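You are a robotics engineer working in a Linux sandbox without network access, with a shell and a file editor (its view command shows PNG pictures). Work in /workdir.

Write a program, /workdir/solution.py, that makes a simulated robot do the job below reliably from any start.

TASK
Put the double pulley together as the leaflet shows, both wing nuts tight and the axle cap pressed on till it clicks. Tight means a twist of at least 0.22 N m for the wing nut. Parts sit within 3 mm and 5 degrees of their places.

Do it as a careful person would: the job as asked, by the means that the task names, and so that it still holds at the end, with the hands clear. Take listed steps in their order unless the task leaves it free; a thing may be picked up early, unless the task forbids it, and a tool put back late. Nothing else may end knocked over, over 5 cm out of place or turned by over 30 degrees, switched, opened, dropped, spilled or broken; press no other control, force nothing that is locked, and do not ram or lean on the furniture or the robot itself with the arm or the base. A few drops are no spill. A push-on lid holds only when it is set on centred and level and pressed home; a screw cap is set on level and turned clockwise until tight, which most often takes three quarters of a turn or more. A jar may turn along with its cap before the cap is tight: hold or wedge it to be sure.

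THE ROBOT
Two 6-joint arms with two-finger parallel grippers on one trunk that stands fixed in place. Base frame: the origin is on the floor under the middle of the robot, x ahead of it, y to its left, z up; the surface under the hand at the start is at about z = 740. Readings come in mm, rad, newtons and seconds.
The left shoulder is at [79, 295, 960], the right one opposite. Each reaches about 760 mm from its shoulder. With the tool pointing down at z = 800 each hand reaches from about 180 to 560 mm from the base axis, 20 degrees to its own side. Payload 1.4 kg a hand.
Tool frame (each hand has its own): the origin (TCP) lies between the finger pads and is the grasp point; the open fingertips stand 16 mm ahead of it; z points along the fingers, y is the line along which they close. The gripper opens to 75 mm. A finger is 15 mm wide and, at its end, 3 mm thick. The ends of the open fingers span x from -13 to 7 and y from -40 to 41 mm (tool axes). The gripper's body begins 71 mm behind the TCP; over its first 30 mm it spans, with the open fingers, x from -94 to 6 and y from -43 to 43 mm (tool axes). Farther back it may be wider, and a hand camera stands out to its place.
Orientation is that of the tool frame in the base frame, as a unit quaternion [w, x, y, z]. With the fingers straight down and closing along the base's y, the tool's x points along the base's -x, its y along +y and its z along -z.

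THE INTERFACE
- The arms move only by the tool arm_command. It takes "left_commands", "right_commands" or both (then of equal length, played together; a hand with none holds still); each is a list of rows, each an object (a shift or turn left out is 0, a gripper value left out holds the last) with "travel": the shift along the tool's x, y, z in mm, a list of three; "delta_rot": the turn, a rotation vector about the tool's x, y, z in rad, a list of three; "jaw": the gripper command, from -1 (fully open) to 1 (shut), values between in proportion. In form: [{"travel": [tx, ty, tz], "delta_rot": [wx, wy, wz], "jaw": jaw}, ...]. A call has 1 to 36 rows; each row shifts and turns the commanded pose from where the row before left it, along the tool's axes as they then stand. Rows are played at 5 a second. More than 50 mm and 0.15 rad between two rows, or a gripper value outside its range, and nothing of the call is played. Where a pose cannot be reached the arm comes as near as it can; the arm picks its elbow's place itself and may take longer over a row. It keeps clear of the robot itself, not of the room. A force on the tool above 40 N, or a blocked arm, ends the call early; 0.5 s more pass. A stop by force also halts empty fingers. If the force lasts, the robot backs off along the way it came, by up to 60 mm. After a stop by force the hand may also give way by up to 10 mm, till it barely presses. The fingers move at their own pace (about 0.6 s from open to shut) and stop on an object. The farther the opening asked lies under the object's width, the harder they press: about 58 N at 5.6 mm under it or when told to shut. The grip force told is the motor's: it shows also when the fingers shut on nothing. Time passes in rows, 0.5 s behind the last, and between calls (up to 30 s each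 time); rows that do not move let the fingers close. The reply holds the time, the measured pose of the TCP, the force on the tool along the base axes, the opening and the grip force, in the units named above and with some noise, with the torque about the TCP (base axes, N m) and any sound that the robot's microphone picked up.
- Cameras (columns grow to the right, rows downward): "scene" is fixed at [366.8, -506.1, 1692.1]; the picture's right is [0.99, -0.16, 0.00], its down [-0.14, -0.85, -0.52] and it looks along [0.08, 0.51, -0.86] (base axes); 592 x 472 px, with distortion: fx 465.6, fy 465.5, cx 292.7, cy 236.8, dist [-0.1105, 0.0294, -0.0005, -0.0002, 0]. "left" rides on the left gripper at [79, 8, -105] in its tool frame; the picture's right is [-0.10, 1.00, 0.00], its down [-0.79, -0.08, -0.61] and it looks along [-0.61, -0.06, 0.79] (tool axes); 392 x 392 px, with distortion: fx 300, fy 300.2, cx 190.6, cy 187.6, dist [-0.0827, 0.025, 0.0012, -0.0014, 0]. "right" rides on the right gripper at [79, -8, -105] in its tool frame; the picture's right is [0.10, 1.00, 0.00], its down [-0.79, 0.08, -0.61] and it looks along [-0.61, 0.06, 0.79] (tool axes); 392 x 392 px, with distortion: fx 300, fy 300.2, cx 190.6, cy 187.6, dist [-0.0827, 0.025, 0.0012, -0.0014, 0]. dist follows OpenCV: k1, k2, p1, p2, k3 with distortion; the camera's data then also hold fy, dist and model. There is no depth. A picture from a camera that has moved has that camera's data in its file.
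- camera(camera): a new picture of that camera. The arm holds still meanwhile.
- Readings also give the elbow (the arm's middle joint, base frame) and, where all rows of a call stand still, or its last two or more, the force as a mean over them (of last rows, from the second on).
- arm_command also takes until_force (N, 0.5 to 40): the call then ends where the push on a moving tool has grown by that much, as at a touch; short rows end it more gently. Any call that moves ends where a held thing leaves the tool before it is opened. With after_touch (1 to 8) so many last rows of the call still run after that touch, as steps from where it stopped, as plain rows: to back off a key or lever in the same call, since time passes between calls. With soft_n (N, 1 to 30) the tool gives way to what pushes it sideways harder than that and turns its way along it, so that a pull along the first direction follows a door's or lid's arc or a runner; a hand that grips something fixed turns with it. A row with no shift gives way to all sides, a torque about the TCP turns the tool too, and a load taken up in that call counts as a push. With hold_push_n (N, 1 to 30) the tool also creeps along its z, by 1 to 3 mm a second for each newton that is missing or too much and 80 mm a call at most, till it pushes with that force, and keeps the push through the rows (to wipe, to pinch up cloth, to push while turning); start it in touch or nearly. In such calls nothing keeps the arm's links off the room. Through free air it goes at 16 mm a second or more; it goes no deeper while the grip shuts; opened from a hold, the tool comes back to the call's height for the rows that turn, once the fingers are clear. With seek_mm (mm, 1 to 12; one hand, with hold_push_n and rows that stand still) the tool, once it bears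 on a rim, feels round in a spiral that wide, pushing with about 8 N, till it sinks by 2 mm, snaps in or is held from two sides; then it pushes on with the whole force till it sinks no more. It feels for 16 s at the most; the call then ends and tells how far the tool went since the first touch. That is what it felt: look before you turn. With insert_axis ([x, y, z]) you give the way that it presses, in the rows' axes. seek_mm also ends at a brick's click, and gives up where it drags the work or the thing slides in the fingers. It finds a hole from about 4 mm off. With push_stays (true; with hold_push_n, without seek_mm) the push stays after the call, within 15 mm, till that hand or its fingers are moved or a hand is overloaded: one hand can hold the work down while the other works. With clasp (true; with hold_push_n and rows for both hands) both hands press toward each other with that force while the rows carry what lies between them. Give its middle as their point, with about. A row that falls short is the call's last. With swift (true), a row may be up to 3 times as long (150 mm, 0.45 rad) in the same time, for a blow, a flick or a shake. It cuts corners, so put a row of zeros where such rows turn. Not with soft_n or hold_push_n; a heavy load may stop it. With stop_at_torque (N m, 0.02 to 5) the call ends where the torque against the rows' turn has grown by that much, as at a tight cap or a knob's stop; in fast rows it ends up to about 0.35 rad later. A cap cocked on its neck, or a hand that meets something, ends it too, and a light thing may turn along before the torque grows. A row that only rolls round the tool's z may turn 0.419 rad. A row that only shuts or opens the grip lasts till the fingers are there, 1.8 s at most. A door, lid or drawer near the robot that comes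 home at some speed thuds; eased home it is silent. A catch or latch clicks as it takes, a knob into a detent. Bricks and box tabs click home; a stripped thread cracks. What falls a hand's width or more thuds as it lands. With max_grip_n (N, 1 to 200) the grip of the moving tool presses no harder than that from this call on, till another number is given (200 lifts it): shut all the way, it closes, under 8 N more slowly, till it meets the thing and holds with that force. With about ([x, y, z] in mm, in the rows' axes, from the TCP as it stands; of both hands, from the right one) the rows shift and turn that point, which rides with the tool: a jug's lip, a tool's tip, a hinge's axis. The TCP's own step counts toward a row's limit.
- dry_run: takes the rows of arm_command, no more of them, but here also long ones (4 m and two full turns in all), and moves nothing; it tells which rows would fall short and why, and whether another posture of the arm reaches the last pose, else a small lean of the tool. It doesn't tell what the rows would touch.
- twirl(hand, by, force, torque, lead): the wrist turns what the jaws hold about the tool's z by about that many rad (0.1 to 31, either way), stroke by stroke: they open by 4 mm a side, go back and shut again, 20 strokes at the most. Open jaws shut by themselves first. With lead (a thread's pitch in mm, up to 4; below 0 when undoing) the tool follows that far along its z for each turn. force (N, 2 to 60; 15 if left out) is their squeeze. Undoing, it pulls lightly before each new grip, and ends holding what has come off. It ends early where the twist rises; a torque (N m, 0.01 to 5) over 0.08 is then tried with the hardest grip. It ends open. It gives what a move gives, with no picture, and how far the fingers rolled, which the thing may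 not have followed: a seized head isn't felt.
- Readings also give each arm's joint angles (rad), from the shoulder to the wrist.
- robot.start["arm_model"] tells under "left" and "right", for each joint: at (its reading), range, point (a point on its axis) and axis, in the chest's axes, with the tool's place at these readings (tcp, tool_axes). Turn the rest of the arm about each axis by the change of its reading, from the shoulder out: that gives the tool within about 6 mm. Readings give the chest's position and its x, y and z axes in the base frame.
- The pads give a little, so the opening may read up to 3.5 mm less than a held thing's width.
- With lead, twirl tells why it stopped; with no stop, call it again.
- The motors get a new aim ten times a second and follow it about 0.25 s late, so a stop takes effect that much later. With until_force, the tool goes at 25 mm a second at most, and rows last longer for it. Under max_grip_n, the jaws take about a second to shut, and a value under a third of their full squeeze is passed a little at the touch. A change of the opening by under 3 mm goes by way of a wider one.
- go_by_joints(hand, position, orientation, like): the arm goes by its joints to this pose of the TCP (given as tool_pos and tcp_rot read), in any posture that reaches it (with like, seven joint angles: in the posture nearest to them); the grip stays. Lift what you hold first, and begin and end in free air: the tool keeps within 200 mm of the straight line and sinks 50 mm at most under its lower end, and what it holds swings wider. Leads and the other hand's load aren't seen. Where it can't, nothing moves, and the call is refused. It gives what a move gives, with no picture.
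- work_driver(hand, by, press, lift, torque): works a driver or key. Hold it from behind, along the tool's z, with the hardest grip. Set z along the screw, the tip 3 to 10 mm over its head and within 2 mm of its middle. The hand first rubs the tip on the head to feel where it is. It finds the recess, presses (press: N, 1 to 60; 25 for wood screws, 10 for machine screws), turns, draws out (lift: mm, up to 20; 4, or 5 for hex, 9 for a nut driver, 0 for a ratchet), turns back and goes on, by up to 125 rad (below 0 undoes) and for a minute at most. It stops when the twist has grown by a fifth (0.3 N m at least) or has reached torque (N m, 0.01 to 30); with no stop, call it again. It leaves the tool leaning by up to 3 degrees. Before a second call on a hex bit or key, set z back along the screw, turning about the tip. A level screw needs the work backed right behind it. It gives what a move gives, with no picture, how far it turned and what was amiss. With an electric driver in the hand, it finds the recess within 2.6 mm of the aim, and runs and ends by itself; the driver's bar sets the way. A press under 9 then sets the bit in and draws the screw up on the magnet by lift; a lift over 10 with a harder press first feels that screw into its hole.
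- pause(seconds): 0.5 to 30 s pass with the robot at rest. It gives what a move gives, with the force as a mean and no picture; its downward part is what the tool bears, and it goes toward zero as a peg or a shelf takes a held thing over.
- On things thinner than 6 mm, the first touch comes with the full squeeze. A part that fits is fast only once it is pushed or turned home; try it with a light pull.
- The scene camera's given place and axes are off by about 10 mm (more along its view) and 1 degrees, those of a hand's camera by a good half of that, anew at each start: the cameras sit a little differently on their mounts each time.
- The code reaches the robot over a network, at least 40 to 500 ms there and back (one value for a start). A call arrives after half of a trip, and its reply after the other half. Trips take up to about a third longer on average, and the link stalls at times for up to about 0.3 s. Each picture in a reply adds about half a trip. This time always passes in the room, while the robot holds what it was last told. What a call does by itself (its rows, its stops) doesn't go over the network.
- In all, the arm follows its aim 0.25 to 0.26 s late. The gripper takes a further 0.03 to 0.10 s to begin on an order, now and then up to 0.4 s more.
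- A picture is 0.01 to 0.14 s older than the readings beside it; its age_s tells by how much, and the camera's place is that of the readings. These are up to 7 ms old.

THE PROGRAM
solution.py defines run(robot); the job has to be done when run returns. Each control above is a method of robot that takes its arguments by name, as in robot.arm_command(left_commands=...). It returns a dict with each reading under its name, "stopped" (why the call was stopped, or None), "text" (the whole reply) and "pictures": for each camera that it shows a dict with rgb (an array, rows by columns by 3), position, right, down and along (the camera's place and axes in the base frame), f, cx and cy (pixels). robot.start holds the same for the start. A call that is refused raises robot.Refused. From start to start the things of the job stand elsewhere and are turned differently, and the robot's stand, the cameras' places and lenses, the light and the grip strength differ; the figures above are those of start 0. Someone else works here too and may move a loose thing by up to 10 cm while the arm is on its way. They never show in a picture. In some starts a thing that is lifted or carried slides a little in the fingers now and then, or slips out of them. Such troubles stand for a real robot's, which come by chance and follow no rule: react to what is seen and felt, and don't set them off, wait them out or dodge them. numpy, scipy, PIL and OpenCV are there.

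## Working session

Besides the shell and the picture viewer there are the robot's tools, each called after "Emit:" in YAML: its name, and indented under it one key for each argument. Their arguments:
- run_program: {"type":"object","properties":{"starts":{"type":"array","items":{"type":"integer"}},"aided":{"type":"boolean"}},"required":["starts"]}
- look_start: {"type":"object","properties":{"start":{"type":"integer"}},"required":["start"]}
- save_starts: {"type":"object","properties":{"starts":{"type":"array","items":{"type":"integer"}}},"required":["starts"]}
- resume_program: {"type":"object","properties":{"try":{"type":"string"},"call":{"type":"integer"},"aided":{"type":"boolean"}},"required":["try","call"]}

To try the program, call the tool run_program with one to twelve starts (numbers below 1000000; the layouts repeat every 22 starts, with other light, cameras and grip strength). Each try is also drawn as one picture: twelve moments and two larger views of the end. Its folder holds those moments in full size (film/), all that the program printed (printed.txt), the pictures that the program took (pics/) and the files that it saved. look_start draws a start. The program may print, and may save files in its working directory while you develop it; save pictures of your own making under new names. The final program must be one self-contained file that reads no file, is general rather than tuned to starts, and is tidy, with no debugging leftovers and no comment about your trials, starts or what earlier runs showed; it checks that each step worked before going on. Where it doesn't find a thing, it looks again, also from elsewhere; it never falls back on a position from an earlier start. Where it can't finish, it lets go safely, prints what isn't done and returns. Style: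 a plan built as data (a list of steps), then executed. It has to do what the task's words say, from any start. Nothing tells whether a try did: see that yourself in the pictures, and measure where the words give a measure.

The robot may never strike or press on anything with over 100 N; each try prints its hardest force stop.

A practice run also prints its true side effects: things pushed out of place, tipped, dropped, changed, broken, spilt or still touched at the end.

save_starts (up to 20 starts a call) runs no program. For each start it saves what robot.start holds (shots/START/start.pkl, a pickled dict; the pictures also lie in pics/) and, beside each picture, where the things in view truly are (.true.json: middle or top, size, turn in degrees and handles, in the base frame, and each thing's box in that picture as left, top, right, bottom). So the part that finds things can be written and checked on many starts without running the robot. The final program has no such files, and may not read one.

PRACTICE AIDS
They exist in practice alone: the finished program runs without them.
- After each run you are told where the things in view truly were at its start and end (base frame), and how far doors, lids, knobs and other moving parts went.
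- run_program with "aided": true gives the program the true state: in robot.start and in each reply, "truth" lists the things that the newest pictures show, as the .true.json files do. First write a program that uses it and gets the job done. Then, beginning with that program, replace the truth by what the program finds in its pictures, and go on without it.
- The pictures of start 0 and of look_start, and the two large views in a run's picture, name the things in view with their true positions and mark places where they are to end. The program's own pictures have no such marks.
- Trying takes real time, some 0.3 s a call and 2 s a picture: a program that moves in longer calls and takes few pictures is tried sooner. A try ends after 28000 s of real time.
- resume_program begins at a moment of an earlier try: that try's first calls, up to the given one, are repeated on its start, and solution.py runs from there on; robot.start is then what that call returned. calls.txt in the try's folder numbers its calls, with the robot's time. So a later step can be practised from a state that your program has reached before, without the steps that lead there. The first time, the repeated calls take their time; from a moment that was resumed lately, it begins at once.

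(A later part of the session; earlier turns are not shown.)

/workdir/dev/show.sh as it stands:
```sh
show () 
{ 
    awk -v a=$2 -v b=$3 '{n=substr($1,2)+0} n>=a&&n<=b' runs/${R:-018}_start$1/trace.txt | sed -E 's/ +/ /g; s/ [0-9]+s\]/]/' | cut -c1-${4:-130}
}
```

View /workdir/tmp/a.png

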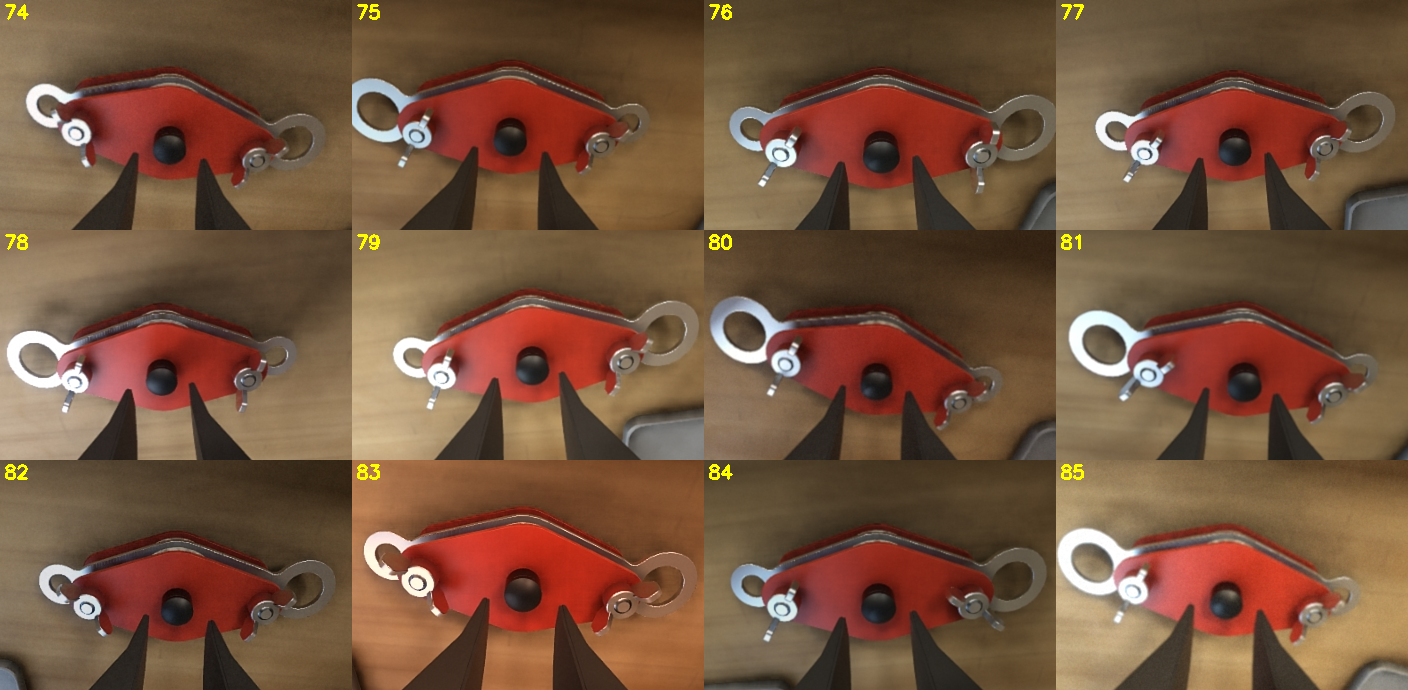

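```bash
cd /workdir; . dev/show.sh; grep -n "STEP" runs/036_start78/trace.txt | cut -c1-100 | sed -n 10,12p;  grep -n "STEP" runs/036_start76/trace.txt | cut -c1-100 | sed -n 10,12p; a=$(grep "STEP start a wing nut on the first" runs/036_start78/trace.txt | sed -E 's/\[([0-9]+).*/\1/'); R=036 show 78 $a $((a+95)) 150
```

```text
463:[401 790s] STEP start a wing nut on the first post
560:[473 970s] STEP start a wing nut on the second post
621:[520 1074s] STEP tighten the first wing nut
412:[366 700s] STEP start a wing nut on the first post
455:[397 753s] STEP start a wing nut on the second post
600:[559 1076s] STEP tighten the first wing nut
[401] fit frame [298.24 8.19 738.5 ] 89.5 d [-0.55 0.68 -1.5 ] 0.0 s=0.57 
[401] sits s=0.68
[401] TRUTH []
[401] CHECKPOINT lay the cheek plate on True real 1179
[401] STEP start a wing nut on the first post
[401] pick_up wing nut right held [ 0.99 0. 16.58] lean 6 cost 0.76
[402] l rise 3 [300.34 9.27 844.86] h-91.7 lag [-0.51 0.16 -5.19] F [-0.5 0.2 -0.9] Mz 0.01 w 70.4 
[403] l fly 27 [253.16 487.67 918.72] h44.7 lag [ 2.31 -3.33 -1.3 ] F [0.2 0.4 0.1] Mz 0.03 w 75.0 
[406] r fly 50 [ 543.16 -170.03 794.5 ] h-12.0 lag [-0.47 -1.31 1.83] F [0.2 0.2 0.4] Mz 0.0 w 34.5 
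[407] fit wing nut [ 543.77 -167.33 744. ] 174.7 d [-0.64 1.57 0. ] 6.7 s=0.53 
[408] r steer 6 [ 543.28 -166.36 776.71] h-5.7 lag [-0.26 -0.43 2.06] F [-0.3 -0.3 0. ] Mz 0.0 w 34.5 
[409] r steer 6 [ 543.05 -167.57 765.71] h-5.0 lag [-0.21 -0.72 1.23] F [-0.3 0.2 0.1] Mz -0.03 w 34.5 
[410] r touch_down 6 [ 543.01 -167.8 762.73] h-5.0 lag [-0.21 -0.92 2.23] F [0. 0.5 0.4] Mz 0.01 w 34.5 
[411] r touch_down 6 [ 543.37 -167.44 760.12] h-4.9 lag [ 0.19 -0.52 3.63] F [-0.3 -0.1 1. ] Mz -0.03 w 34.5 
[412] r touch_down 6 [ 543.48 -167.94 759.93] h-5.0 lag [ 0.29 -1.02 7.43] F [-1.1 -0.3 2.7] Mz -0.01 w 34.5 
[413] r pick_up 5 [ 544.09 -168.53 759.84] h-5.0 lag [ 0.89 -1.62 7.33] F [-0.6 -0.1 1.4] Mz -0.01 w 14.7 
[413] find_post wing nut right held [ 2.24 0. 16.35] lean 6 cost 0.76 52.0
[414] r rise 18 [ 544.99 -168.61 851.35] h-4.9 lag [ 0.92 -0.08 1.35] F [ 0.7 -0.1 0. ] Mz -0.03 w 14.7 
[415] r fly 34 [299.76 -43.14 836.53] h-243.0 lag [ 2.19 -1.76 3.52] F [1.1 0. 0.8] Mz 0.02 w 14.7 
[415] line_up wing nut right held [ 2.24 0. 16.35] lean 6 cost 0.76 [0. 0. 0.]
[416] r steer 3 [295.95 -41.8 820.29] h-242.5 lag [ 0.56 -2.11 4.83] F [-0.6 -0.6 -0.8] Mz -0.02 w 14.7 
[417] fit wing nut [296.1 -42.41 803.92] -63.5 d [-0.29 -0.32 0. ] -0.6 s=0.59 
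[417] fit frame [297.94 10.83 738.5 ] 89.4 d [-0.3 2.63 -1.5 ] -0.1 s=0.58 
[418] r steer 2 [295.79 -40.02 811.53] h-242.1 lag [-1.03 -3.59 3.36] F [-0.5 -0.5 -0.6] Mz 0.0 w 14.7 
[419] r steer 2 [297.71 -38.85 809.2 ] h-242.3 lag [-0.76 -3.98 3.05] F [-0.4 -1.6 -0.2] Mz 0.02 w 14.7 
[420] fit wing nut [297.52 -39.23 792.65] -62.6 d [-0.24 -0.07 0. ] 0.6 s=0.58 
[420] fit frame [298.69 10.43 738.5 ] 89.1 d [ 0.76 -0.39 -1.5 ] -0.3 s=0.57 
[421] r find_post 6 [297.57 -38.11 808.17] h-242.3 lag [-0.9 -3.2 12.23] F [-0.5 0.1 9. ] Mz -0.02 w 14.7 
[421] feel_round
[422] r feel_round 2 [295.83 -37.55 808.71] h-242.4 lag [-2.6 -2.4 12.93] F [ 0.8 -0.4 5.1] Mz -0.02 w 14.7 
[423] r find_post 4 [286.93 -42.73 815.9 ] h-242.2 lag [ -8.9 -5.5 -13. ] F [-1. -0.1 0.2] Mz -0.04 w 14.7 
[424] line_up wing nut right held [ 1.6 0.32 17.51] lean 6 cost 0.76 [0. 0. 0.]
[425] r steer 2 [298.35 -38.45 825.27] h-243.0 lag [-1.15 -1.31 1.82] F [-0.9 -0.9 -0.3] Mz 0.0 w 14.7 
[426] fit wing nut [298.27 -37.85 807.3 ] -63.6 d [-0.52 0.13 0. ] -0.2 s=0.58 
[426] fit frame [299.73 9.67 738.5 ] 89.1 d [ 1.04 -0.77 -1.5 ] -0.0 s=0.56 
[427] r steer 3 [300.03 -40.86 813.59] h-243.1 lag [-0.63 -1.41 1.23] F [ 0.1 -0.1 -0.5] Mz -0.02 w 14.7 
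[428] r steer 2 [301.32 -40.09 812.8 ] h-242.7 lag [ 1.12 -0.77 3.45] F [ 0. 0.3 -0.5] Mz 0.01 w 14.7 
[429] fit wing nut [300.88 -39.65 795.07] -63.4 d [-0.26 -0.36 0. ] -0.2 s=0.60 
[429] fit frame [299.52 9.99 738.5 ] 89.0 d [-0.21 0.32 -1.5 ] -0.1 s=0.59 
[430] r steer 2 [298.75 -41.31 809.57] h-242.6 lag [ 0.75 -1.75 0.2 ] F [0.7 0.5 0.1] Mz -0.02 w 14.7 
[431] fit wing nut [297.86 -41.14 792.03] -62.9 d [-0.42 -0.05 0. ] 0.4 s=0.58 
[431] fit frame [298.35 10.75 738.5 ] 89.2 d [-1.18 0.76 -1.5 ] 0.3 s=0.57 
[432] r steer 2 [298.08 -40.29 809.47] h-243.1 lag [ 0.5 -2.42 0.11] F [ 0.5 -0.3 0.3] Mz 0.0 w 14.7 
[433] fit wing nut [297.58 -39.82 792.2 ] -63.6 d [-0.24 -0.18 0. ] -0.2 s=0.59 
[433] fit frame [298.18 10.96 738.5 ] 89.2 d [-0.17 0.21 -1.5 ] 0.0 s=0.58 
[434] r steer 2 [297.09 -39.02 809.03] h-242.7 lag [-0.4 -1.92 -0.29] F [0.2 0.5 0.3] Mz -0.06 w 14.7 
[435] r find_post 5 [297.09 -39.03 808.62] h-242.7 lag [-0.4 -1.92 8.26] F [-0.4 -0.4 5.6] Mz -0.01 w 14.7 
[435] feel_round
[436] r feel_round 2 [297.36 -38.93 808.46] h-243.0 lag [-0.1 -1.72 8.16] F [-0.3 0.1 6.1] Mz 0.0 w 14.7 
[437] r find_post 4 [293.78 -42.89 817.23] h-242.7 lag [ -3.6 -4.2 -11.3] F [ 0.3 0.9 -0.6] Mz 0.02 w 14.7 
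[438] line_up wing nut right held [ 1.01 0.33 18.08] lean 6 cost 0.76 [1.8 0. 0. ]
[439] r steer 2 [300.81 -38.22 824.82] h-242.9 lag [ 0.11 -0.15 0.67] F [ 0.2 0.1 -0.2] Mz -0.03 w 14.7 
[440] fit wing nut [300.22 -37.59 806.87] -63.4 d [-0.47 -0.07 0. ] 0.0 s=0.58 
[440] fit frame [299.86 9.98 738.5 ] 89.0 d [ 1.69 -0.97 -1.5 ] -0.2 s=0.56 
[441] r steer 3 [301.11 -41.23 815.31] h-242.8 lag [-0.48 -0.65 1.44] F [0.3 1.2 0.5] Mz 0.0 w 14.7 
[442] r steer 2 [301.41 -40.82 810.59] h-242.8 lag [-0.78 -0.62 0.96] F [-0.2 -0.2 0.3] Mz 0.0 w 14.7 
[443] fit wing nut [300.58 -40.23 792.48] -62.8 d [-0.16 -0.14 0. ] 0.6 s=0.56 
[443] fit frame [299.3 10.04 738.5 ] 89.2 d [-0.57 0.05 -1.5 ] 0.1 s=0.59 
[444] r find_post 6 [302.16 -40.42 808.78] h-243.0 lag [-0.01 -0.18 9.16] F [-0.7 -1.1 4.2] Mz -0.04 w 14.7 
[444] feel_round
[445] r feel_round 2 [301.86 -39.65 808.75] h-243.5 lag [-0.31 0.62 9.16] F [-0.7 -0.3 6.1] Mz -0.01 w 14.7 
[446] r find_post 4 [299.07 -43.94 816.91] h-243.2 lag [ -2.8 -4.5 -11.9] F [-0.3 -0.5 -0.2] Mz -0.01 w 14.7 
[447] line_up wing nut right held [ 0.78 0.21 18.29] lean 6 cost 0.76 [-1.33 1.22 0. ]
[448] r steer 2 [299.88 -40.42 823.99] h-243.6 lag [ 1.34 -1.72 0.12] F [ 0.2 -0.5 -0.8] Mz -0.05 w 14.7 
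[449] fit wing nut [298.4 -39.63 805.42] -64.6 d [-0.4 -0.31 0. ] -1.0 s=0.59 
[449] fit frame [298.39 11. 738.5 ] 89.4 d [-0.91 0.97 -1.5 ] 0.3 s=0.57 
[450] r steer 2 [296.9 -38.9 817.59] h-242.5 lag [ 0.58 -2.07 2.83] F [ 0.4 -0.3 0.2] Mz 0.0 w 14.7 
[451] r steer 2 [298. -38.03 810.68] h-242.2 lag [ 1.08 -1.5 2.23] F [-0.3 -0.7 0.1] Mz -0.02 w 14.7 
[452] fit wing nut [297.71 -36.9 792.74] -63.0 d [-0.35 -0.19 0. ] 0.2 s=0.58 
[452] fit frame [298.79 10.75 738.5 ] 89.4 d [ 0.4 -0.26 -1.5 ] -0.0 s=0.58 
[453] r steer 2 [298.35 -37.88 810.87] h-242.2 lag [ 1.8 -0.41 2.43] F [0.5 0.1 0.4] Mz -0.03 w 14.7 
[454] fit wing nut [297.59 -36.92 792.74] -63.1 d [-0.47 -0.19 0. ] -0.2 s=0.57 
[454] fit frame [298.88 10.66 738.5 ] 89.3 d [ 0.09 -0.09 -1.5 ] -0.1 s=0.58 
[455] r steer 2 [296.89 -39.48 809.73] h-242.4 lag [ 0.82 -0.89 1.28] F [ 0.4 -0.2 -0.1] Mz 0.0 w 14.7 
[456] fit wing nut [295.93 -38.26 791.34] -62.2 d [-0.25 0.04 0. ] 1.0 s=0.58 
[456] fit frame [298.42 10.92 738.5 ] 89.5 d [-0.46 0.26 -1.5 ] 0.2 s=0.57 
[457] r find_post 5 [296.94 -39.36 808.49] h-242.4 lag [ 0.87 -0.75 8.97] F [ 0.5 -1.1 4.2] Mz 0.0 w 14.7 
[457] feel_round
[458] r feel_round 2 [297.35 -39.16 808.37] h-242.4 lag [ 1.27 -0.45 8.97] F [-0.5 -0.7 7.2] Mz -0.06 w 14.7 
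[459] r find_post 4 [294.77 -40.93 816.72] h-242.4 lag [ -2.6 -2. -11.7] F [0. 0.9 0.3] Mz 0.01 w 14.7 
[460] line_up wing nut right held [ 0.86 0.18 18.03] lean 6 cost 0.76 [ 0.16 -1.79 0. ]
[461] r steer 2 [299.54 -42.34 822.44] h-243.4 lag [-0.62 -1.55 -1.17] F [ 0.6 -0.2 0.5] Mz 0.02 w 14.7 
[462] fit wing nut [298.9 -41.92 804.4 ] -64.2 d [-0.31 -0.38 0. ] -1.0 s=0.58 
[462] fit frame [300.18 10.13 738.5 ] 89.2 d [ 1.76 -0.78 -1.5 ] -0.3 s=0.58 
[463] r steer 2 [300.46 -41.21 817.62] h-242.5 lag [-0.59 -0.55 1.95] F [-0.7 -0.7 0.3] Mz -0.02 w 14.7 
[464] r steer 2 [301.24 -41.93 811.84] h-242.5 lag [ 0.22 -0.16 2.78] F [0. 0.3 0. ] Mz -0.01 w 14.7 
[465] fit wing nut [300.68 -41.3 793.85] -63.1 d [-0.35 -0.18 0. ] 0.2 s=0.56 
[465] fit frame [300.15 9.96 738.5 ] 89.2 d [-0.03 -0.17 -1.5 ] 0.0 s=0.58 
[466] r steer 2 [300.46 -42.68 811.05] h-242.5 lag [ 0.34 -0.38 1.99] F [-1.1 1.3 0.1] Mz -0.01 w 14.7 
[467] fit wing nut [300.13 -42.06 792.86] -63.3 d [-0.22 -0.45 0. ] -0.2 s=0.57 
[467] fit frame [299.83 9.82 738.5 ] 89.3 d [-0.32 -0.14 -1.5 ] 0.0 s=0.57 
[468] r find_post 6 [300.21 -41.97 804.11] h-242.5 lag [0.11 0.46 5.52] F [0.6 1.1 3.6] Mz -0.01 w 14.7 
[469] r start_nut 20 [299.49 -41.7 803.59] h-31.8 lag [-0.63 0.74 5.03] F [-0.3 0.8 2.4] Mz 0.02 w 14.7 
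[470] r start_nut 2 [299.49 -41.79 803.79] h-31.8 lag [-0.63 0.64 1.23] F [0.1 1.4 1.8] Mz 0.03 w 14.7 
[471] r let_go 2 [299.49 -41.79 803.69] h-31.8 lag [-0.63 0.64 1.13] F [-0.4 -0.4 0.2] Mz 0.03 w 27.6 
[472] r let_go 4 [299.91 -42.59 829.71] h-31.9 lag [-0.33 -0.66 -4.87] F [-0.6 -0.5 0.7] Mz -0.02 w 27.6 
[473] fit frame [301.47 8.4 739.5 ] 88.8 d [ 1.64 -1.42 -0.5 ] -0.4 s=0.58 
[473] NUT (np.float64(47.0), 148)
[473] TRUTH []
[473] TRUTH []
[473] CHECKPOINT start a wing nut on the first post True real 1626
[473] STEP start a wing nut on the second post
[473] pick_up wing nut right held [ 3.21 0. 17.07] lean 18 cost 4.07
[474] r rise 2 [298.36 -43.67 844.57] h-31.8 lag [-1.43 -1.04 -5.43] F [ 0.3 -1.9 -0.8] Mz 0.01 w 27.6 
[476] r fly 41 [ 519.94 -305.82 794.45] h89.7 lag [ 4.27 -0.13 1.29] F [0.7 0.2 0.6] Mz -0.01 w 55.7 
[477] fit wing nut [ 515.64 -302.63 744. ] 0.6 d [-0.05 0.8 0. ] 0.6 s=0.46 
[478] r steer 3 [ 513.35 -304.73 776.12] h89.9 lag [2.06 0.03 0.15] F [ 0.8 -0.1 -0.2] Mz -0.01 w 55.7 
[479] r steer 2 [ 512.64 -304.77 767.21] h-269.8 lag [-0.99 0.09 0.11] F [-1.3 0.3 0.1] Mz -0.02 w 55.7 
[480] r steer 2 [ 517.57 -302.94 766.16] h-269.4 lag [ 0.91 2.02 -0.89] F [-2. -0.1 -0.3] Mz 0.0 w 55.7 
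[481] r touch_down 3 [ 518.66 -304.63 766.06] h-269.4 lag [2.01 0.32 3.01] F [-0.2 -0.2 -0.3] Mz 0.0 w 55.7 
[482] r touch_down 3 [ 518.64 -304.64 763.86] h-269.6 lag [2.01 0.32 4.81] F [-0.7 -0.1 0.1] Mz 0.0 w 55.7 
[483] r touch_down 3 [ 517.81 -304.75 761.77] h-269.4 lag [1.21 0.22 6.71] F [-0.3 -0.3 1.5] Mz -0.02 w 55.7 
[484] r pick_up 2 [ 515.91 -304.43 761.18] h-269.7 lag [-0.69 0.52 6.11] F [-1.8 -0.5 2.1] Mz 0.02 w 36.3 
[484] put_down wing nut right held [ 3.43 0. 16.38] lean 18 cost 4.07
[485] r rise 7 [ 515.02 -303.59 845.85] h-269.5 lag [-0.9 0.86 -4.12] F [ 2.5 -0.2 -0.8] Mz 0.0 w 36.3 
[486] r fly 24 [ 388.15 -179.92 786.01] h20.2 lag [-0.16 0.55 4.34] F [ 1.1 0.2 -0.3] Mz 0.02 w 36.3 
[487] r steer 4 [ 388.8 -181.05 762.04] h19.9 lag [0.37 0.05 2.77] F [ 0.1 -1. 0.3] Mz 0.01 w 36.3 
[488] r touch_down 3 [ 389.66 -181.2 758.64] h19.9 lag [ 1.27 -0.05 3.37] F [ 0.2 -0.3 0.2] Mz -0.02 w 36.3 
[489] r touch_down 3 [ 389.64 -180.53 757.54] h19.9 lag [1.27 0.65 6.27] F [-0.5 -0.7 5.3] Mz 0.01 w 36.3 
[490] r put_down 2 [ 389.74 -180.52 757.94] h19.9 lag [1.37 0.65 2.67] F [ 0.5 -0.6 0.7] Mz 0.02 w 36.3 
[491] r let_go 2 [ 390.53 -181.52 757.64] h19.9 lag [ 2.17 -0.35 2.37] F [0.2 0.3 0.9] Mz 0.02 w 49.5 
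[492] r let_go 4 [ 386.96 -182.62 783.97] h19.8 lag [-1.73 -1.85 -3.33] F [-0.4 -0.2 -0.6] Mz 0.0 w 49.5 
[492] pick_up wing nut right held [ 0. 0. 16.] lean 0 cost 0.51
[493] r rise 5 [ 386.18 -183.79 847.37] h19.8 lag [-0.78 -1.15 -2.64] F [-0.2 -0.6 0.6] Mz 0.01 w 49.5 
[494] r fly 20 [ 393.23 -178.66 790.67] h-69.6 lag [1.81 1.38 2.67] F [-0.7 -0.3 0.4] Mz -0.01 w 34.5 
[495] fit wing nut [ 393.95 -179.15 740. ] -70.0 d [2.55 0.89 0. ] -0.2 s=0.51 
[496] r steer 3 [ 392.92 -179.56 772.95] h-69.7 lag [0.75 0.91 3.68] F [-0.3 0.7 0.2] Mz -0.01 w 34.5 
```

```bash
cd /workdir; . dev/show.sh; R=036 show 76 397 402 200 | cut -c1-700; R=036 show 76 447 560 140 | grep -v "r steer\|l steer"
```

```text
[397] fit frame [294.75 4.54 740.6 ] -95.2 d [-5.88 1.93 0.6 ] -6.3 s=0.45 
[397] NUT (np.float64(47.0), 156)
[397] TRUTH []
[397] TRUTH []
[397] CHECKPOINT start a wing nut on the first post True real 1176
[397] STEP start a wing nut on the second post
[397] pick_up wing nut right held [ 0. 0. 16.] lean 0 cost 0.64
[398] r rise 2 [299.4 53.98 847.15] h-23.3 lag [-0.47 0.72 -2.83] F [ 0.3 -0.1 -0.5] Mz 0.02 w 27.8 
[399] r fly 22 [488.07 -43.65 792.07] h-48.0 lag [-0.6 1.47 4.07] F [ 0.1 -0.6 0.7] Mz -0.01 w 33.9 
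[400] fit wing nut [482.95 -46.01 740. ] 79.9 d [-5.74 -0.87 0. ] -52.1 s=0.22 
[400] fit wing nut [477.51 -61.96 740. ] 127.5 d [-1.74 0.52 0. ] 1.0 s=0.20 WIDE
[400] PRINT Trying to start a wing nut on the second post: the wing nut is not where it was.
[400] TRUTH []
[400] free_hands
[401] r relax 5 [487.18 -42.82 792.37] h-47.9 lag [-0.9 0.8 0.4] F [-0.8 0.3 -0.2] Mz 0.02 w 33.9 
[402] r free_hands 5 [487.38 -42.82 792.37] h-47.9 lag [-0.7 0.8 0.4] F [-1.1 0.3 0.1] Mz 0.01 w 45.8 
[447] l survey 7 [344.3 445.66 898.84] h-248.4 lag [-1.84 2.38 -1.15] F [-1.2 -0.7 0. ] Mz -0.03 w 74.8 
[450] l fly 20 [250.62 490.74 920.51] h45.0 lag [-0.31 -0.16 0.52] F [0.1 0.4 1.3] Mz 0.02 w 74.8 
[451] r survey 9 [ 276.91 -530.94 860.88] h-2.0 lag [-2.9 1.61 0.89] F [-0.5 -0.2 -0.4] Mz -0.02 w 74.8 
[453] r survey 12 [ 452.48 -497.29 901.01] h57.9 lag [-0.86 -0.13 0.99] F [-1. -0.1 0.3] Mz -0.01 w 74.8 
[455] r survey 7 [ 575.33 -454.67 863.64] h67.7 lag [-2.1 -0.27 3.57] F [-3.3 -0.2 0.4] Mz 0.01 w 74.8 
[457] r survey 5 [ 555.02 -357.8 858.31] h78.1 lag [-1.64 -0.16 -1.7 ] F [-2.5 -0.1 1.1] Mz -0.01 w 74.8 
[459] r survey 4 [ 557.85 -271.78 859.74] h87.9 lag [-1.27 -1.27 -0.3 ] F [-1.3 0.1 -1. ] Mz 0.0 w 74.8 
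[461] r survey 5 [ 585.54 -174.62 861.94] h-262.1 lag [0.19 0.44 1.94] F [-1.2 0.3 0.4] Mz -0.03 w 74.8 
[463] r survey 7 [511.49 -4.19 893.55] h-241.8 lag [ 0.54 -1.22 -6.45] F [-0.2 -1.1 -0.4] Mz 0.0 w 74.8 
[465] r survey 7 [338.9 -39.03 898.02] h-231.6 lag [ 2.67 0.03 -1.93] F [ 0.9 0.9 -0.1] Mz -0.02 w 74.8 
[467] r survey 7 [ 430.26 -211.67 898.75] h-261.8 lag [ 0.56 0.45 -1.24] F [0.3 0.6 0.2] Mz 0.0 w 74.8 
[469] r survey 6 [ 377.65 -335.6 897.78] h78.6 lag [-0.2 1.34 -2.18] F [ 0.9 0. -0.2] Mz 0.02 w 74.8 
[471] r survey 17 [ 270.58 -361.46 898.4 ] h-16.4 lag [-0.21 1.49 -1.58] F [-0.8 0.5 1.3] Mz 0.0 w 74.8 
[473] r survey 8 [ 476.19 -424.33 900.52] h-16.6 lag [-5.44 1.44 0.46] F [-1.7 0.5 -0.1] Mz 0.0 w 74.8 
[475] r survey 6 [ 594.41 -363.35 902.05] h-6.6 lag [-1.98 -1.14 2.03] F [-3.4 -0.1 -1.3] Mz -0.04 w 74.8 
[477] r survey 7 [ 584.97 -175.67 898.93] h13.3 lag [-0.37 -0.61 -1.08] F [ 0. -0.3 -0.1] Mz 0.01 w 74.8 
[479] r survey 9 [ 440.52 -174.3 900.75] h18.4 lag [ 0.96 -0.4 0.75] F [-1.5 -0.8 0.2] Mz 0.03 w 74.8 
[481] r survey 9 [255.58 -35.26 887.52] h53.3 lag [-1.3 -0.11 -2.5 ] F [ 0.6 -0.4 -0.7] Mz 0.01 w 74.8 
[483] r survey 11 [ 248.59 -120.78 899.63] h-1.1 lag [-0.44 0.66 -0.38] F [ 0.6 0.1 -0.1] Mz -0.01 w 74.8 
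[485] r survey 10 [375.41 -89.84 861.38] h-51.3 lag [-1.91 1.11 1.37] F [ 0. -0.4 -0.5] Mz 0.03 w 74.8 
[487] r survey 7 [552.98 -84.75 861.61] h-60.9 lag [-2.68 0.97 1.64] F [-1.1 -0.2 -0.7] Mz 0.01 w 74.8 
[489] r survey 13 [ 539.62 -441.41 896.51] h-101.5 lag [ 0.48 1.66 -3.51] F [-0.2 -0.5 -0.5] Mz 0.0 w 74.8 
[491] r survey 9 [ 381.37 -280.63 898.38] h-82.0 lag [ 1.94 0.55 -1.63] F [-0.7 0.6 0.1] Mz -0.04 w 74.8 
[493] r survey 7 [ 345.81 -442.61 900.1 ] h-111.5 lag [-0.27 0.79 0.07] F [-0.1 0.4 0.1] Mz -0.01 w 74.8 
[494] SURVEY frame [294 6 741] -95 m0.51; wing nut [ 539 -117 740] 144 m0.72; cap [ 412 -528 740] 0 m0.64;
[494] CHECKPOINT survey
[494] pick_up wing nut right held [ 0.99 0. 16.58] lean 6 cost 0.82
[497] r fly 49 [ 537.13 -115.72 789.22] h-36.1 lag [-1.69 1.22 0.61] F [0.9 0.6 0. ] Mz 0.02 w 34.2 
[498] fit wing nut [ 539.6 -116.34 740. ] 148.0 d [0.16 1.06 0. ] 4.0 s=0.62 
[501] r touch_down 6 [ 541.02 -115.57 761.68] h-32.1 lag [0.16 1.14 1.73] F [-1.2 0.1 -0.6] Mz -0.01 w 34.2 
[502] r touch_down 6 [ 541.72 -115.49 760.48] h-32.1 lag [0.86 1.24 4.53] F [0.3 0.2 0.2] Mz -0.04 w 34.2 
[503] r touch_down 6 [ 541.33 -115.72 756.98] h-32.1 lag [0.46 1.04 5.03] F [0.6 0.1 2. ] Mz 0.0 w 34.2 
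[504] r pick_up 5 [ 540.42 -116.81 756.85] h-32.0 lag [-0.44 -0.06 4.93] F [0.5 0.2 2.8] Mz 0.0 w 14.8 
[504] find_post wing nut right held [ 2.8 0. 16.25] lean 6 cost 0.82 52.0
[505] r rise 17 [ 536.06 -118.3 844.13] h-32.0 lag [ 0.29 0.35 -5.88] F [ 0.5 0.4 -0.8] Mz -0.01 w 14.8 
[507] r fly 37 [289.83 -42.65 837.09] h-242.3 lag [0.74 0.66 2.03] F [-0.1 -1.3 -0.1] Mz 0.0 w 14.8 
[507] line_up wing nut right held [ 2.8 0. 16.25] lean 6 cost 0.82 [0. 0. 0.]
[509] fit wing nut [289.15 -45.77 804.14] -61.6 d [ 0.27 -0.93 0. ] 0.4 s=0.56 
[509] fit frame [293.47 6.51 739.2 ] -94.6 d [-0.24 0.82 -0.8 ] 0.2 s=0.56 
[512] fit wing nut [289.5 -42.92 794.31] -62.1 d [ 0.06 -0.54 0. ] -0.6 s=0.57 
[512] fit frame [293.99 6.55 739.2 ] -94.7 d [ 0.52 0.03 -0.8 ] -0.1 s=0.56 
[513] r find_post 6 [289.27 -40.62 808. ] h-242.0 lag [ 0.39 1.57 10.11] F [-0.3 -0.2 7.3] Mz 0.0 w 14.8 
[513] feel_round
[514] r feel_round 2 [291.03 -41.56 808.25] h-242.5 lag [ 2.19 0.57 10.21] F [-0.9 -0.2 5.1] Mz -0.01 w 14.8 
[515] r find_post 4 [284.72 -48.49 817.24] h-242.3 lag [ -6.2 -7.2 -11.1] F [ 0.1 -0.8 -0.1] Mz 0.0 w 14.8 
[516] line_up wing nut right held [ 4.01 0.22 16.43] lean 6 cost 0.82 [0. 0. 0.]
[518] fit wing nut [291.96 -41.75 807.37] -61.8 d [-0.29 -0.1 0. ] 0.2 s=0.58 
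[518] fit frame [293.8 6.67 739. ] -94.4 d [-0.19 0.12 -1. ] 0.3 s=0.56 
[521] fit wing nut [289.52 -43.5 793.9 ] -61.1 d [-0.24 -0.19 0. ] 0.4 s=0.60 
[521] fit frame [294.02 6.29 738.7 ] -94.6 d [ 0.22 -0.38 -1.3 ] -0.1 s=0.56 
[522] r find_post 6 [289. -40.74 808.13] h-241.6 lag [ 0.16 2.25 10.17] F [0.6 0.1 8.2] Mz 0.01 w 14.8 
[522] feel_round
[523] r feel_round 2 [291.29 -41.15 808.25] h-241.9 lag [ 2.46 1.75 10.17] F [-1. -1.1 5.1] Mz -0.03 w 14.8 
[524] r find_post 4 [287.5 -46.42 817.23] h-241.8 lag [ -3.7 -5.5 -11.1] F [-1. -0.2 -0.8] Mz -0.01 w 14.8 
[525] line_up wing nut right held [ 3.59 0.34 17.08] lean 6 cost 0.82 [1.8 0. 0. ]
[527] fit wing nut [292.05 -42.12 807.3 ] -62.2 d [-0.4 -0.1 0. ] -0.6 s=0.57 
[527] fit frame [294.36 6.35 739. ] -94.5 d [ 0.34 0.06 -1. ] 0.1 s=0.56 
[530] fit wing nut [292.68 -43.25 793.49] -61.4 d [-0.27 -0.03 0. ] 0.2 s=0.59 
[530] fit frame [294.25 6.28 739.2 ] -94.5 d [-0.11 -0.08 -0.8 ] 0.0 s=0.57 
[531] r find_post 6 [292.77 -40.92 808.32] h-241.5 lag [0.09 2.07 9.51] F [-0.4 -0.9 4.7] Mz 0.0 w 14.8 
[531] feel_round
[532] r feel_round 2 [292.22 -40.45 808.3 ] h-242.2 lag [-0.51 2.77 9.71] F [-0.8 -0.6 3.6] Mz 0.01 w 14.8 
[533] r find_post 4 [287.23 -44.12 815.99] h-241.6 lag [ -4.9 -3.9 -12.4] F [ 0.3 0.1 -0.7] Mz 0.01 w 14.8 
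[534] line_up wing nut right held [ 3.55 0.24 16.85] lean 6 cost 0.82 [-1.33 1.22 0. ]
[536] fit wing nut [290.18 -40.54 807.23] -61.6 d [-0.29 -0.1 0. ] 0.2 s=0.58 
[536] fit frame [294.98 5.84 738.7 ] -94.7 d [ 0.73 -0.43 -1.3 ] -0.2 s=0.55 
[539] fit wing nut [289.81 -42.76 793.78] -61.7 d [-0.26 -0.25 0. ] 0.0 s=0.58 
[539] fit frame [295.2 5.94 739.5 ] -94.6 d [ 0.21 0.09 -0.5 ] 0.0 s=0.56 
[540] r find_post 6 [289.14 -41.05 808.07] h-241.9 lag [-0.08 1.75 10.14] F [0.1 0.8 7.2] Mz 0.02 w 14.8 
[540] feel_round
[541] r feel_round 2 [290.51 -42.1 808.39] h-242.3 lag [ 1.32 0.55 10.24] F [-0.3 2.3 4.3] Mz -0.02 w 14.8 
[542] r find_post 4 [288.33 -47.9 817.4 ] h-242.3 lag [ -2.1 -6. -11. ] F [ 0. -0.7 0.3] Mz 0.02 w 14.8 
[543] line_up wing nut right held [ 3.98 0.32 16.27] lean 6 cost 0.82 [ 0.16 -1.79 0. ]
[545] fit wing nut [290.36 -44.46 806.27] -61.6 d [-0.2 -0.16 0. ] 0.2 s=0.58 
[545] fit frame [293.9 6.9 739. ] -94.2 d [-1.3 0.96 -1. ] 0.4 s=0.57 
[548] fit wing nut [290.18 -45.39 793.63] -60.9 d [-0.08 -0.16 0. ] 0.2 s=0.57 
[548] fit frame [294.19 6.65 739.2 ] -94.2 d [ 0.29 -0.25 -0.8 ] -0.1 s=0.56 
[550] fit wing nut [290.3 -45.99 792.22] -61.7 d [-0.11 -0. 0. ] -0.4 s=0.59 
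[550] fit frame [294.75 6.21 739.2 ] -94.4 d [ 0.56 -0.44 -0.8 ] -0.1 s=0.56 
[552] fit wing nut [291.5 -45.12 791.68] -61.7 d [-0.25 0.15 0. ] 0.0 s=0.60 
[552] fit frame [295.58 5.76 739. ] -94.5 d [ 0.83 -0.45 -1. ] -0.1 s=0.56 
[554] r find_post 5 [291.59 -43.22 803.89] h-241.6 lag [-0.11 0.47 4.18] F [-0.1 0.1 1.8] Mz -0.02 w 14.8 
[555] r start_nut 20 [289.98 -44.29 803.21] h-30.7 lag [-1.77 -0.66 3.37] F [-1. -0.5 4.6] Mz 0.05 w 14.8 
[556] r start_nut 2 [290.18 -44.48 803.41] h-30.7 lag [-1.57 -0.86 -0.43] F [ 0.3 -0.2 -1.1] Mz 0.03 w 14.8 
[557] r let_go 2 [290.36 -44.18 803.49] h-31.1 lag [-1.37 -0.56 -0.33] F [-0.3 0.2 -0.5] Mz 0.01 w 27.8 
[558] r let_go 4 [291.4 -42.58 834. ] h-31.5 lag [-0.27 0.64 -1.93] F [-0.5 -0.6 -0.4] Mz 0.0 w 27.8 
[559] fit frame [294.95 5.52 738.5 ] -97.2 d [-0.63 -0.24 -1.5 ] -2.7 s=0.52 
[559] NUT (np.float64(47.0), 149)
[559] TRUTH []
[559] TRUTH []
[559] CHECKPOINT start a wing nut on the second post True real 1769
[559] STEP tighten the first wing nut
[560] r rise 2 [292.94 -41.81 848.38] h-31.4 lag [ 1.45 0.71 -1.62] F [-0.4 0. -0.2] Mz -0.01 w 27.8 
```

```bash
cd /workdir; . dev/show.sh; R=036 show 84 280 298 170; grep "SURVEY" runs/036_start84/trace.txt | cut -c1-700; echo; R=036 show 83 708 713 170; grep "SURVEY" runs/036_start83/trace.txt | cut -c1-600; echo; R=036 show 75 90 104 200;  grep "SURVEY" runs/036_start75/trace.txt | cut -c1-200
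```

```text
[280] r steer 4 [305.97 53.54 792.36] h-4.1 lag [-0.34 0.51 10.37] F [-1.5 -1.2 3.7] Mz -0.04 w 14.6 
[281] r steer 4 [305.68 53.84 792.15] h-4.0 lag [-0.51 0.75 19.15] F [ 0.1 -0.6 7.3] Mz 0.02 w 14.6 
[282] r slide_down 3 [306.08 53.28 793.47] h-4.1 lag [-0.11 0.15 3.72] F [-1.8 -1.8 0. ] Mz 0.0 w 14.6 
[283] r steer 4 [305.49 53.5 782.4 ] h-4.0 lag [-0.46 0.24 1.66] F [-0.8 -0.8 -0.2] Mz 0.0 w 14.6 
[284] r steer 2 [305.88 53.76 780.09] h-4.1 lag [-0.42 0.53 2.97] F [0.4 0.9 0.3] Mz 0.0 w 14.6 
[285] r let_go 2 [305.28 53.04 778.91] h-4.1 lag [-1.02 -0.17 1.77] F [ 0.6 -0.6 0.7] Mz -0.03 w 27.5 
[286] r let_go 4 [305.11 52.55 805.97] h-4.2 lag [-1.22 -1.17 -3.23] F [ 0.2 0.1 -0.3] Mz -0.03 w 27.5 
[287] fit frame [300.61 3.02 739.5 ] -92.2 d [-0.65 -0.8 -0.5 ] -0.0 s=0.60 
[287] sits s=0.74
[287] TRUTH []
[287] CHECKPOINT put an upper spacer on the first post True real 898
[287] STEP put an upper spacer on the second post
[287] pick_up spacer right held [ 7.41 0. 15.15] lean 43 cost 3.16
[288] r rise 4 [305.41 51.46 846.95] h-4.1 lag [ 0.31 -1.01 -3.05] F [-0.1 -1. 0.3] Mz -0.01 w 27.5 
[289] r fly 32 [678.72 -83.65 792.7 ] h19.0 lag [-0.29 0.51 4.57] F [-0.1 1.1 0.2] Mz -0.04 w 33.5 
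[290] fit spacer [681.5 -84.49 740. ] 0.0 d [-2.15 -1.9 0. ] 0.0 s=0.42 
[290] fit spacer [679.96 -85.15 740. ] 0.0 d [-0.03 -0.06 0. ] 0.0 s=0.57 WIDE
[291] r steer 7 [673.94 -86.67 769.47] h19.4 lag [-1.7 0.62 1.87] F [-0.8 -0.2 0. ] Mz -0.01 w 33.5 
[292] r steer 5 [675.51 -87.4 764.43] h19.4 lag [-1.53 -0.05 4.15] F [-0.9 0.4 1. ] Mz 0.03 w 33.5 
[293] r touch_down 6 [675.9 -86.93 762.01] h19.4 lag [-1.13 0.45 5.75] F [-0.9 0.4 -0.2] Mz -0.01 w 33.5 
[294] r touch_down 6 [676.87 -87.16 758.48] h19.2 lag [-0.13 0.25 6.25] F [-0.2 -0.4 0.5] Mz 0.03 w 33.5 
[295] r touch_down 6 [677.05 -87.4 754.77] h19.2 lag [0.07 0.05 6.55] F [-0.3 -0.5 0.2] Mz 0.02 w 33.5 
[296] r touch_down 6 [677.64 -87.4 753.75] h19.3 lag [0.67 0.05 9.55] F [-1.3 -0.6 1.9] Mz -0.03 w 33.5 
[297] r pick_up 5 [678.34 -87.21 753.64] h19.2 lag [1.37 0.25 9.45] F [-1.6 -0.3 1.1] Mz -0.02 w 0.0 
[297] PRINT Trying to put an upper spacer on the second post: the fingers did not close on the spacer.
[297] TRUTH []
[297] free_hands
[298] r relax 5 [678.24 -87.3 754.14] h19.3 lag [-0.1 -0.1 0.5] F [-0.7 0.5 0. ] Mz 0.0 w 0.0 
[90 135s] SURVEY frame [316   8 740] -126 m0.53; eye plate [455 373 758] -84 m0.80; cheek plate [559 390 758] 96 m0.98; wing nut [388 130 740] 48 m0.65; spacer [ 334 -269  740] 0 m0.78; spacer [ 610 -219  744] 0 m0.88; wheel [ 432 -222  744] 0 m0.79; spacer [656 -24 740] 0 m0.83; spacer [684 -83 740] 0 m0.84; wheel [ 674 -229  740] 0 m0.82; wing nut [ 410 -372  740] 72 m0.70; cap [ 222 -536  740] 0 m0.33; cap [486 392 744] 0 m0.09; cap [492 368 744] 0 m0.19; cap [569 -61 740] 0 m0.56; cap [569 -59 740] 0 m0.29; cap [585 431 744] 0 m0.08; cap [605 375 744] 0 m0.09; cap [ 668 -534  740] 0 m0.40;
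[392 688s] SURVEY frame [300   4 740] -92 m0.51; cheek plate [559 390 758] -84 m0.90; wing nut [389 131 740] 60 m0.64; wheel [ 674 -229  740] 0 m0.89; spacer [ 723 -157  740] 0 m0.81; wing nut [ 410 -371  740] 72 m0.69; cap [ 224 -567  740] 0 m0.34; cap [571 -61 740] 0 m0.65;

[708] l rise 2 [307.04 49.68 847.24] h-63.9 lag [-0.1 0.66 -2.81] F [-0.1 -0.7 -0.4] Mz -0.02 w 51.8 
[709] l fly 24 [250.18 489.7 921.06] h44.6 lag [-0.74 -1.24 1.04] F [-1.3 -0.1 -0.3] Mz -0.04 w 74.8 
[711] r fly 9 [ 215.88 -577.58 789.46] h-60.7 lag [ 1.33 -0.4 1.49] F [-0.5 0.4 0.5] Mz 0.01 w 36.0 
[712] fit cap [ 212.08 -576.71 740. ] 0.0 d [-2.48 0.44 0. ] 0.0 s=0.31 
[712] fit cap [ 212.99 -592.72 740. ] 0.0 d [0.8 2.05 0. ] 0.0 s=0.30 WIDE
[712] PRINT Trying to set the cap on the axle: the cap is not where it was.
[712] TRUTH []
[712] free_hands
[713] r relax 2 [ 216.09 -577.54 789.61] h-60.7 lag [0.2 0.1 0.1] F [-0.3 -0.3 -0.3] Mz 0.0 w 36.0 
[90 118s] SURVEY frame [334  62 740] 5 m0.53; eye plate [451 316 758] -88 m0.75; cheek plate [556 324 758] -89 m0.92; spacer [471 -44 740] 0 m0.88; wing nut [476  84 740] 36 m0.64; wheel [ 617 -182  744] 0 m0.99; wheel [362 -70 740] 0 m0.99; wing nut [ 449 -226  744] 108 m0.59; spacer [456   1 740] 0 m0.84; spacer [557 -37 740] 0 m0.76; spacer [ 721 -197  740] 0 m0.79; cap [486 308 744] 0 m0.21; cap [585 364 744] 0 m0.07; cap [593 303 744] 0 m0.20; cap [ 665 -355  740] 0 m0.57;
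[667 1217s] SURVEY frame [306  -3 741] 89 m0.49; cap [ 215 -577  740] 0 m0.35;
[806 1417s] SURVEY frame [306  -3 741] 90 m0.41; cap [ 669 -358  740] 0 m0.65;

[90] SURVEY frame [611 24 740] 8 m0.49; eye plate [437 295 758] -96 m0.78; cheek plate [542 289 758] 84 m0.98; spacer [638 -90 740] 0 m0.87; spacer [469 21 740] 0 m0.83; spacer [ 489 -427 740] 0 m0.74
[90] CHECKPOINT survey
[90] pick_up frame left held [18.5 0. 36.8] lean 32 cost 2.73
[92] r fly 19 [ 250.69 -489.81 920.77] h-45.2 lag [-0.23 1.11 0.76] F [ 0.6 -0.3 0.7] Mz 0.01 w 74.9 
[95] l fly 41 [608.24 27.42 817.82] h-26.4 lag [0.63 1.78 4.85] F [-1.3 0. -0.2] Mz 0.0 w 26.5 
[96] fit frame [610.42 22.66 740. ] 7.0 d [-0.62 -1.37 0. ] -1.3 s=0.51 
[97] l steer 7 [606.74 23.39 795.42] h-27.8 lag [0.36 0.68 3.31] F [-1.2 0.4 0. ] Mz 0.02 w 26.5 
[98] l steer 5 [607.52 23.84 788.39] h-27.8 lag [0.79 0.07 3.65] F [ 0.5 -0.1 -0.2] Mz 0.02 w 26.5 
[99] l steer 5 [606.35 24.65 779.94] h-27.8 lag [0.09 0.21 0.49] F [ 1. -0.2 0.1] Mz 0.02 w 26.5 
[100] l steer 5 [606.62 24.55 778.47] h-27.9 lag [-0.31 0.28 -2.07] F [ 0.4 -0.3 -0.5] Mz 0.01 w 26.5 
[101] l pick_up 5 [607.12 24.42 778.54] h-28.0 lag [ 0.19 0.18 -1.97] F [ 1.1 -1.2 -0.8] Mz 0.04 w 7.3 
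[101] put_down frame left held [17.25 0. 34.67] lean 32 cost 2.73
[102] l rise 10 [608.71 24.31 849.79] h-28.0 lag [0. 0. 0.] F [ 1.5 -0.1 0.3] Mz -0.01 w 0.0 stopped in row 8 (left hand): the held thing left the tool; the commanded pose is now the measured one 
[102] PRINT Trying to stand the frame between the arms: a part has slipped out of the fingers.
[102] TRUTH []
[102] free_hands
[103] l relax 5 [608.6 24.42 849.7 ] h-28.0 lag [-0.1 0.1 -0.1] F [ 0.1 -1.1 0.1] Mz 0.0 w 0.0 
[104] l free_hands 5 [607.04 25.2 844.23] h-27.9 lag [-1.6 0.8 -5.7] F [0.8 0. 0.2] Mz 0.02 w 12.0 
[90 131s] SURVEY frame [611  24 740] 8 m0.49; eye plate [437 295 758] -96 m0.78; cheek plate [542 289 758] 84 m0.98; spacer [638 -90 740] 0 m0.87; spacer [469  21 740] 0 m0.83; spacer [ 489 -427  740]
[194 320s] SURVEY frame [602  27 740] -172 m0.47; eye plate [438 295 758] -96 m0.73; cheek plate [542 289 758] 84 m0.99; spacer [575 -62 740] 0 m0.89; spacer [469  21 740] 0 m0.71; spacer [638 -89 740
```

```bash
cd /workdir; . dev/show.sh; cat dev/taps.py; R=036 show 76 507 525 140; ls runs/036_start84/ov | grep 029
```

```text
import sys,glob,re
for d in sorted(glob.glob(f'/workdir/runs/{sys.argv[1]}_*'),key=lambda d:int(d.split('start')[-1])):
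    T=open(d+'/trace.txt').read().split('\n'); out=[]
    for l in T:
        m=re.match(r'\[(\d+).*?\] find_post (.*?) (left|right) held',l)
        if m: out.append([m.group(2),m.group(3)[0],m.group(1),0])
        if '] line_up' in l and out: out[-1][-1]+=1
    print(d.split('/')[-1],*[f'{k}/{a}@{c}:{n}' for k,a,c,n in out if n>int(sys.argv[2])])
[507] r fly 37 [289.83 -42.65 837.09] h-242.3 lag [0.74 0.66 2.03] F [-0.1 -1.3 -0.1] Mz 0.0 w 14.8 
[507] line_up wing nut right held [ 2.8 0. 16.25] lean 6 cost 0.82 [0. 0. 0.]
[508] r steer 3 [288.57 -43.17 820.42] h-242.0 lag [0.23 0.83 1.4 ] F [ 0.1 0.9 -0.4] Mz -0.03 w 14.8 
[509] fit wing nut [289.15 -45.77 804.14] -61.6 d [ 0.27 -0.93 0. ] 0.4 s=0.56 
[509] fit frame [293.47 6.51 739.2 ] -94.6 d [-0.24 0.82 -0.8 ] 0.2 s=0.56 
[510] r steer 2 [288.37 -41.54 813.52] h-241.7 lag [-0.15 0.59 1.33] F [-0.3 0. 0.7] Mz 0.02 w 14.8 
[511] r steer 2 [288.98 -40.78 810.54] h-241.9 lag [0.12 1.36 1.69] F [-0.4 -0.1 0.2] Mz -0.04 w 14.8 
[512] fit wing nut [289.5 -42.92 794.31] -62.1 d [ 0.06 -0.54 0. ] -0.6 s=0.57 
[512] fit frame [293.99 6.55 739.2 ] -94.7 d [ 0.52 0.03 -0.8 ] -0.1 s=0.56 
[513] r find_post 6 [289.27 -40.62 808. ] h-242.0 lag [ 0.39 1.57 10.11] F [-0.3 -0.2 7.3] Mz 0.0 w 14.8 
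[513] feel_round
[514] r feel_round 2 [291.03 -41.56 808.25] h-242.5 lag [ 2.19 0.57 10.21] F [-0.9 -0.2 5.1] Mz -0.01 w 14.8 
[515] r find_post 4 [284.72 -48.49 817.24] h-242.3 lag [ -6.2 -7.2 -11.1] F [ 0.1 -0.8 -0.1] Mz 0.0 w 14.8 
[516] line_up wing nut right held [ 4.01 0.22 16.43] lean 6 cost 0.82 [0. 0. 0.]
[517] r steer 2 [291.11 -40.26 824.01] h-241.8 lag [0.57 1.69 0.55] F [-0.9 -0.6 -0.7] Mz 0.01 w 14.8 
[518] fit wing nut [291.96 -41.75 807.37] -61.8 d [-0.29 -0.1 0. ] 0.2 s=0.58 
[518] fit frame [293.8 6.67 739. ] -94.4 d [-0.19 0.12 -1. ] 0.3 s=0.56 
[519] r steer 3 [288.96 -41.28 814.32] h-241.6 lag [0.36 1.69 1.17] F [-0.2 -0.9 0.6] Mz 0.02 w 14.8 
[520] r steer 2 [288.67 -41.35 810.51] h-241.6 lag [-0.15 1.58 1.44] F [ 0.3 0.2 -0.1] Mz -0.02 w 14.8 
[521] fit wing nut [289.52 -43.5 793.9 ] -61.1 d [-0.24 -0.19 0. ] 0.4 s=0.60 
[521] fit frame [294.02 6.29 738.7 ] -94.6 d [ 0.22 -0.38 -1.3 ] -0.1 s=0.56 
[522] r find_post 6 [289. -40.74 808.13] h-241.6 lag [ 0.16 2.25 10.17] F [0.6 0.1 8.2] Mz 0.01 w 14.8 
[522] feel_round
[523] r feel_round 2 [291.29 -41.15 808.25] h-241.9 lag [ 2.46 1.75 10.17] F [-1. -1.1 5.1] Mz -0.03 w 14.8 
[524] r find_post 4 [287.5 -46.42 817.23] h-241.8 lag [ -3.7 -5.5 -11.1] F [-1. -0.2 -0.8] Mz -0.01 w 14.8 
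[525] line_up wing nut right held [ 3.59 0.34 17.08] lean 6 cost 0.82 [1.8 0. 0. ]
0290_spacer.jpg
```

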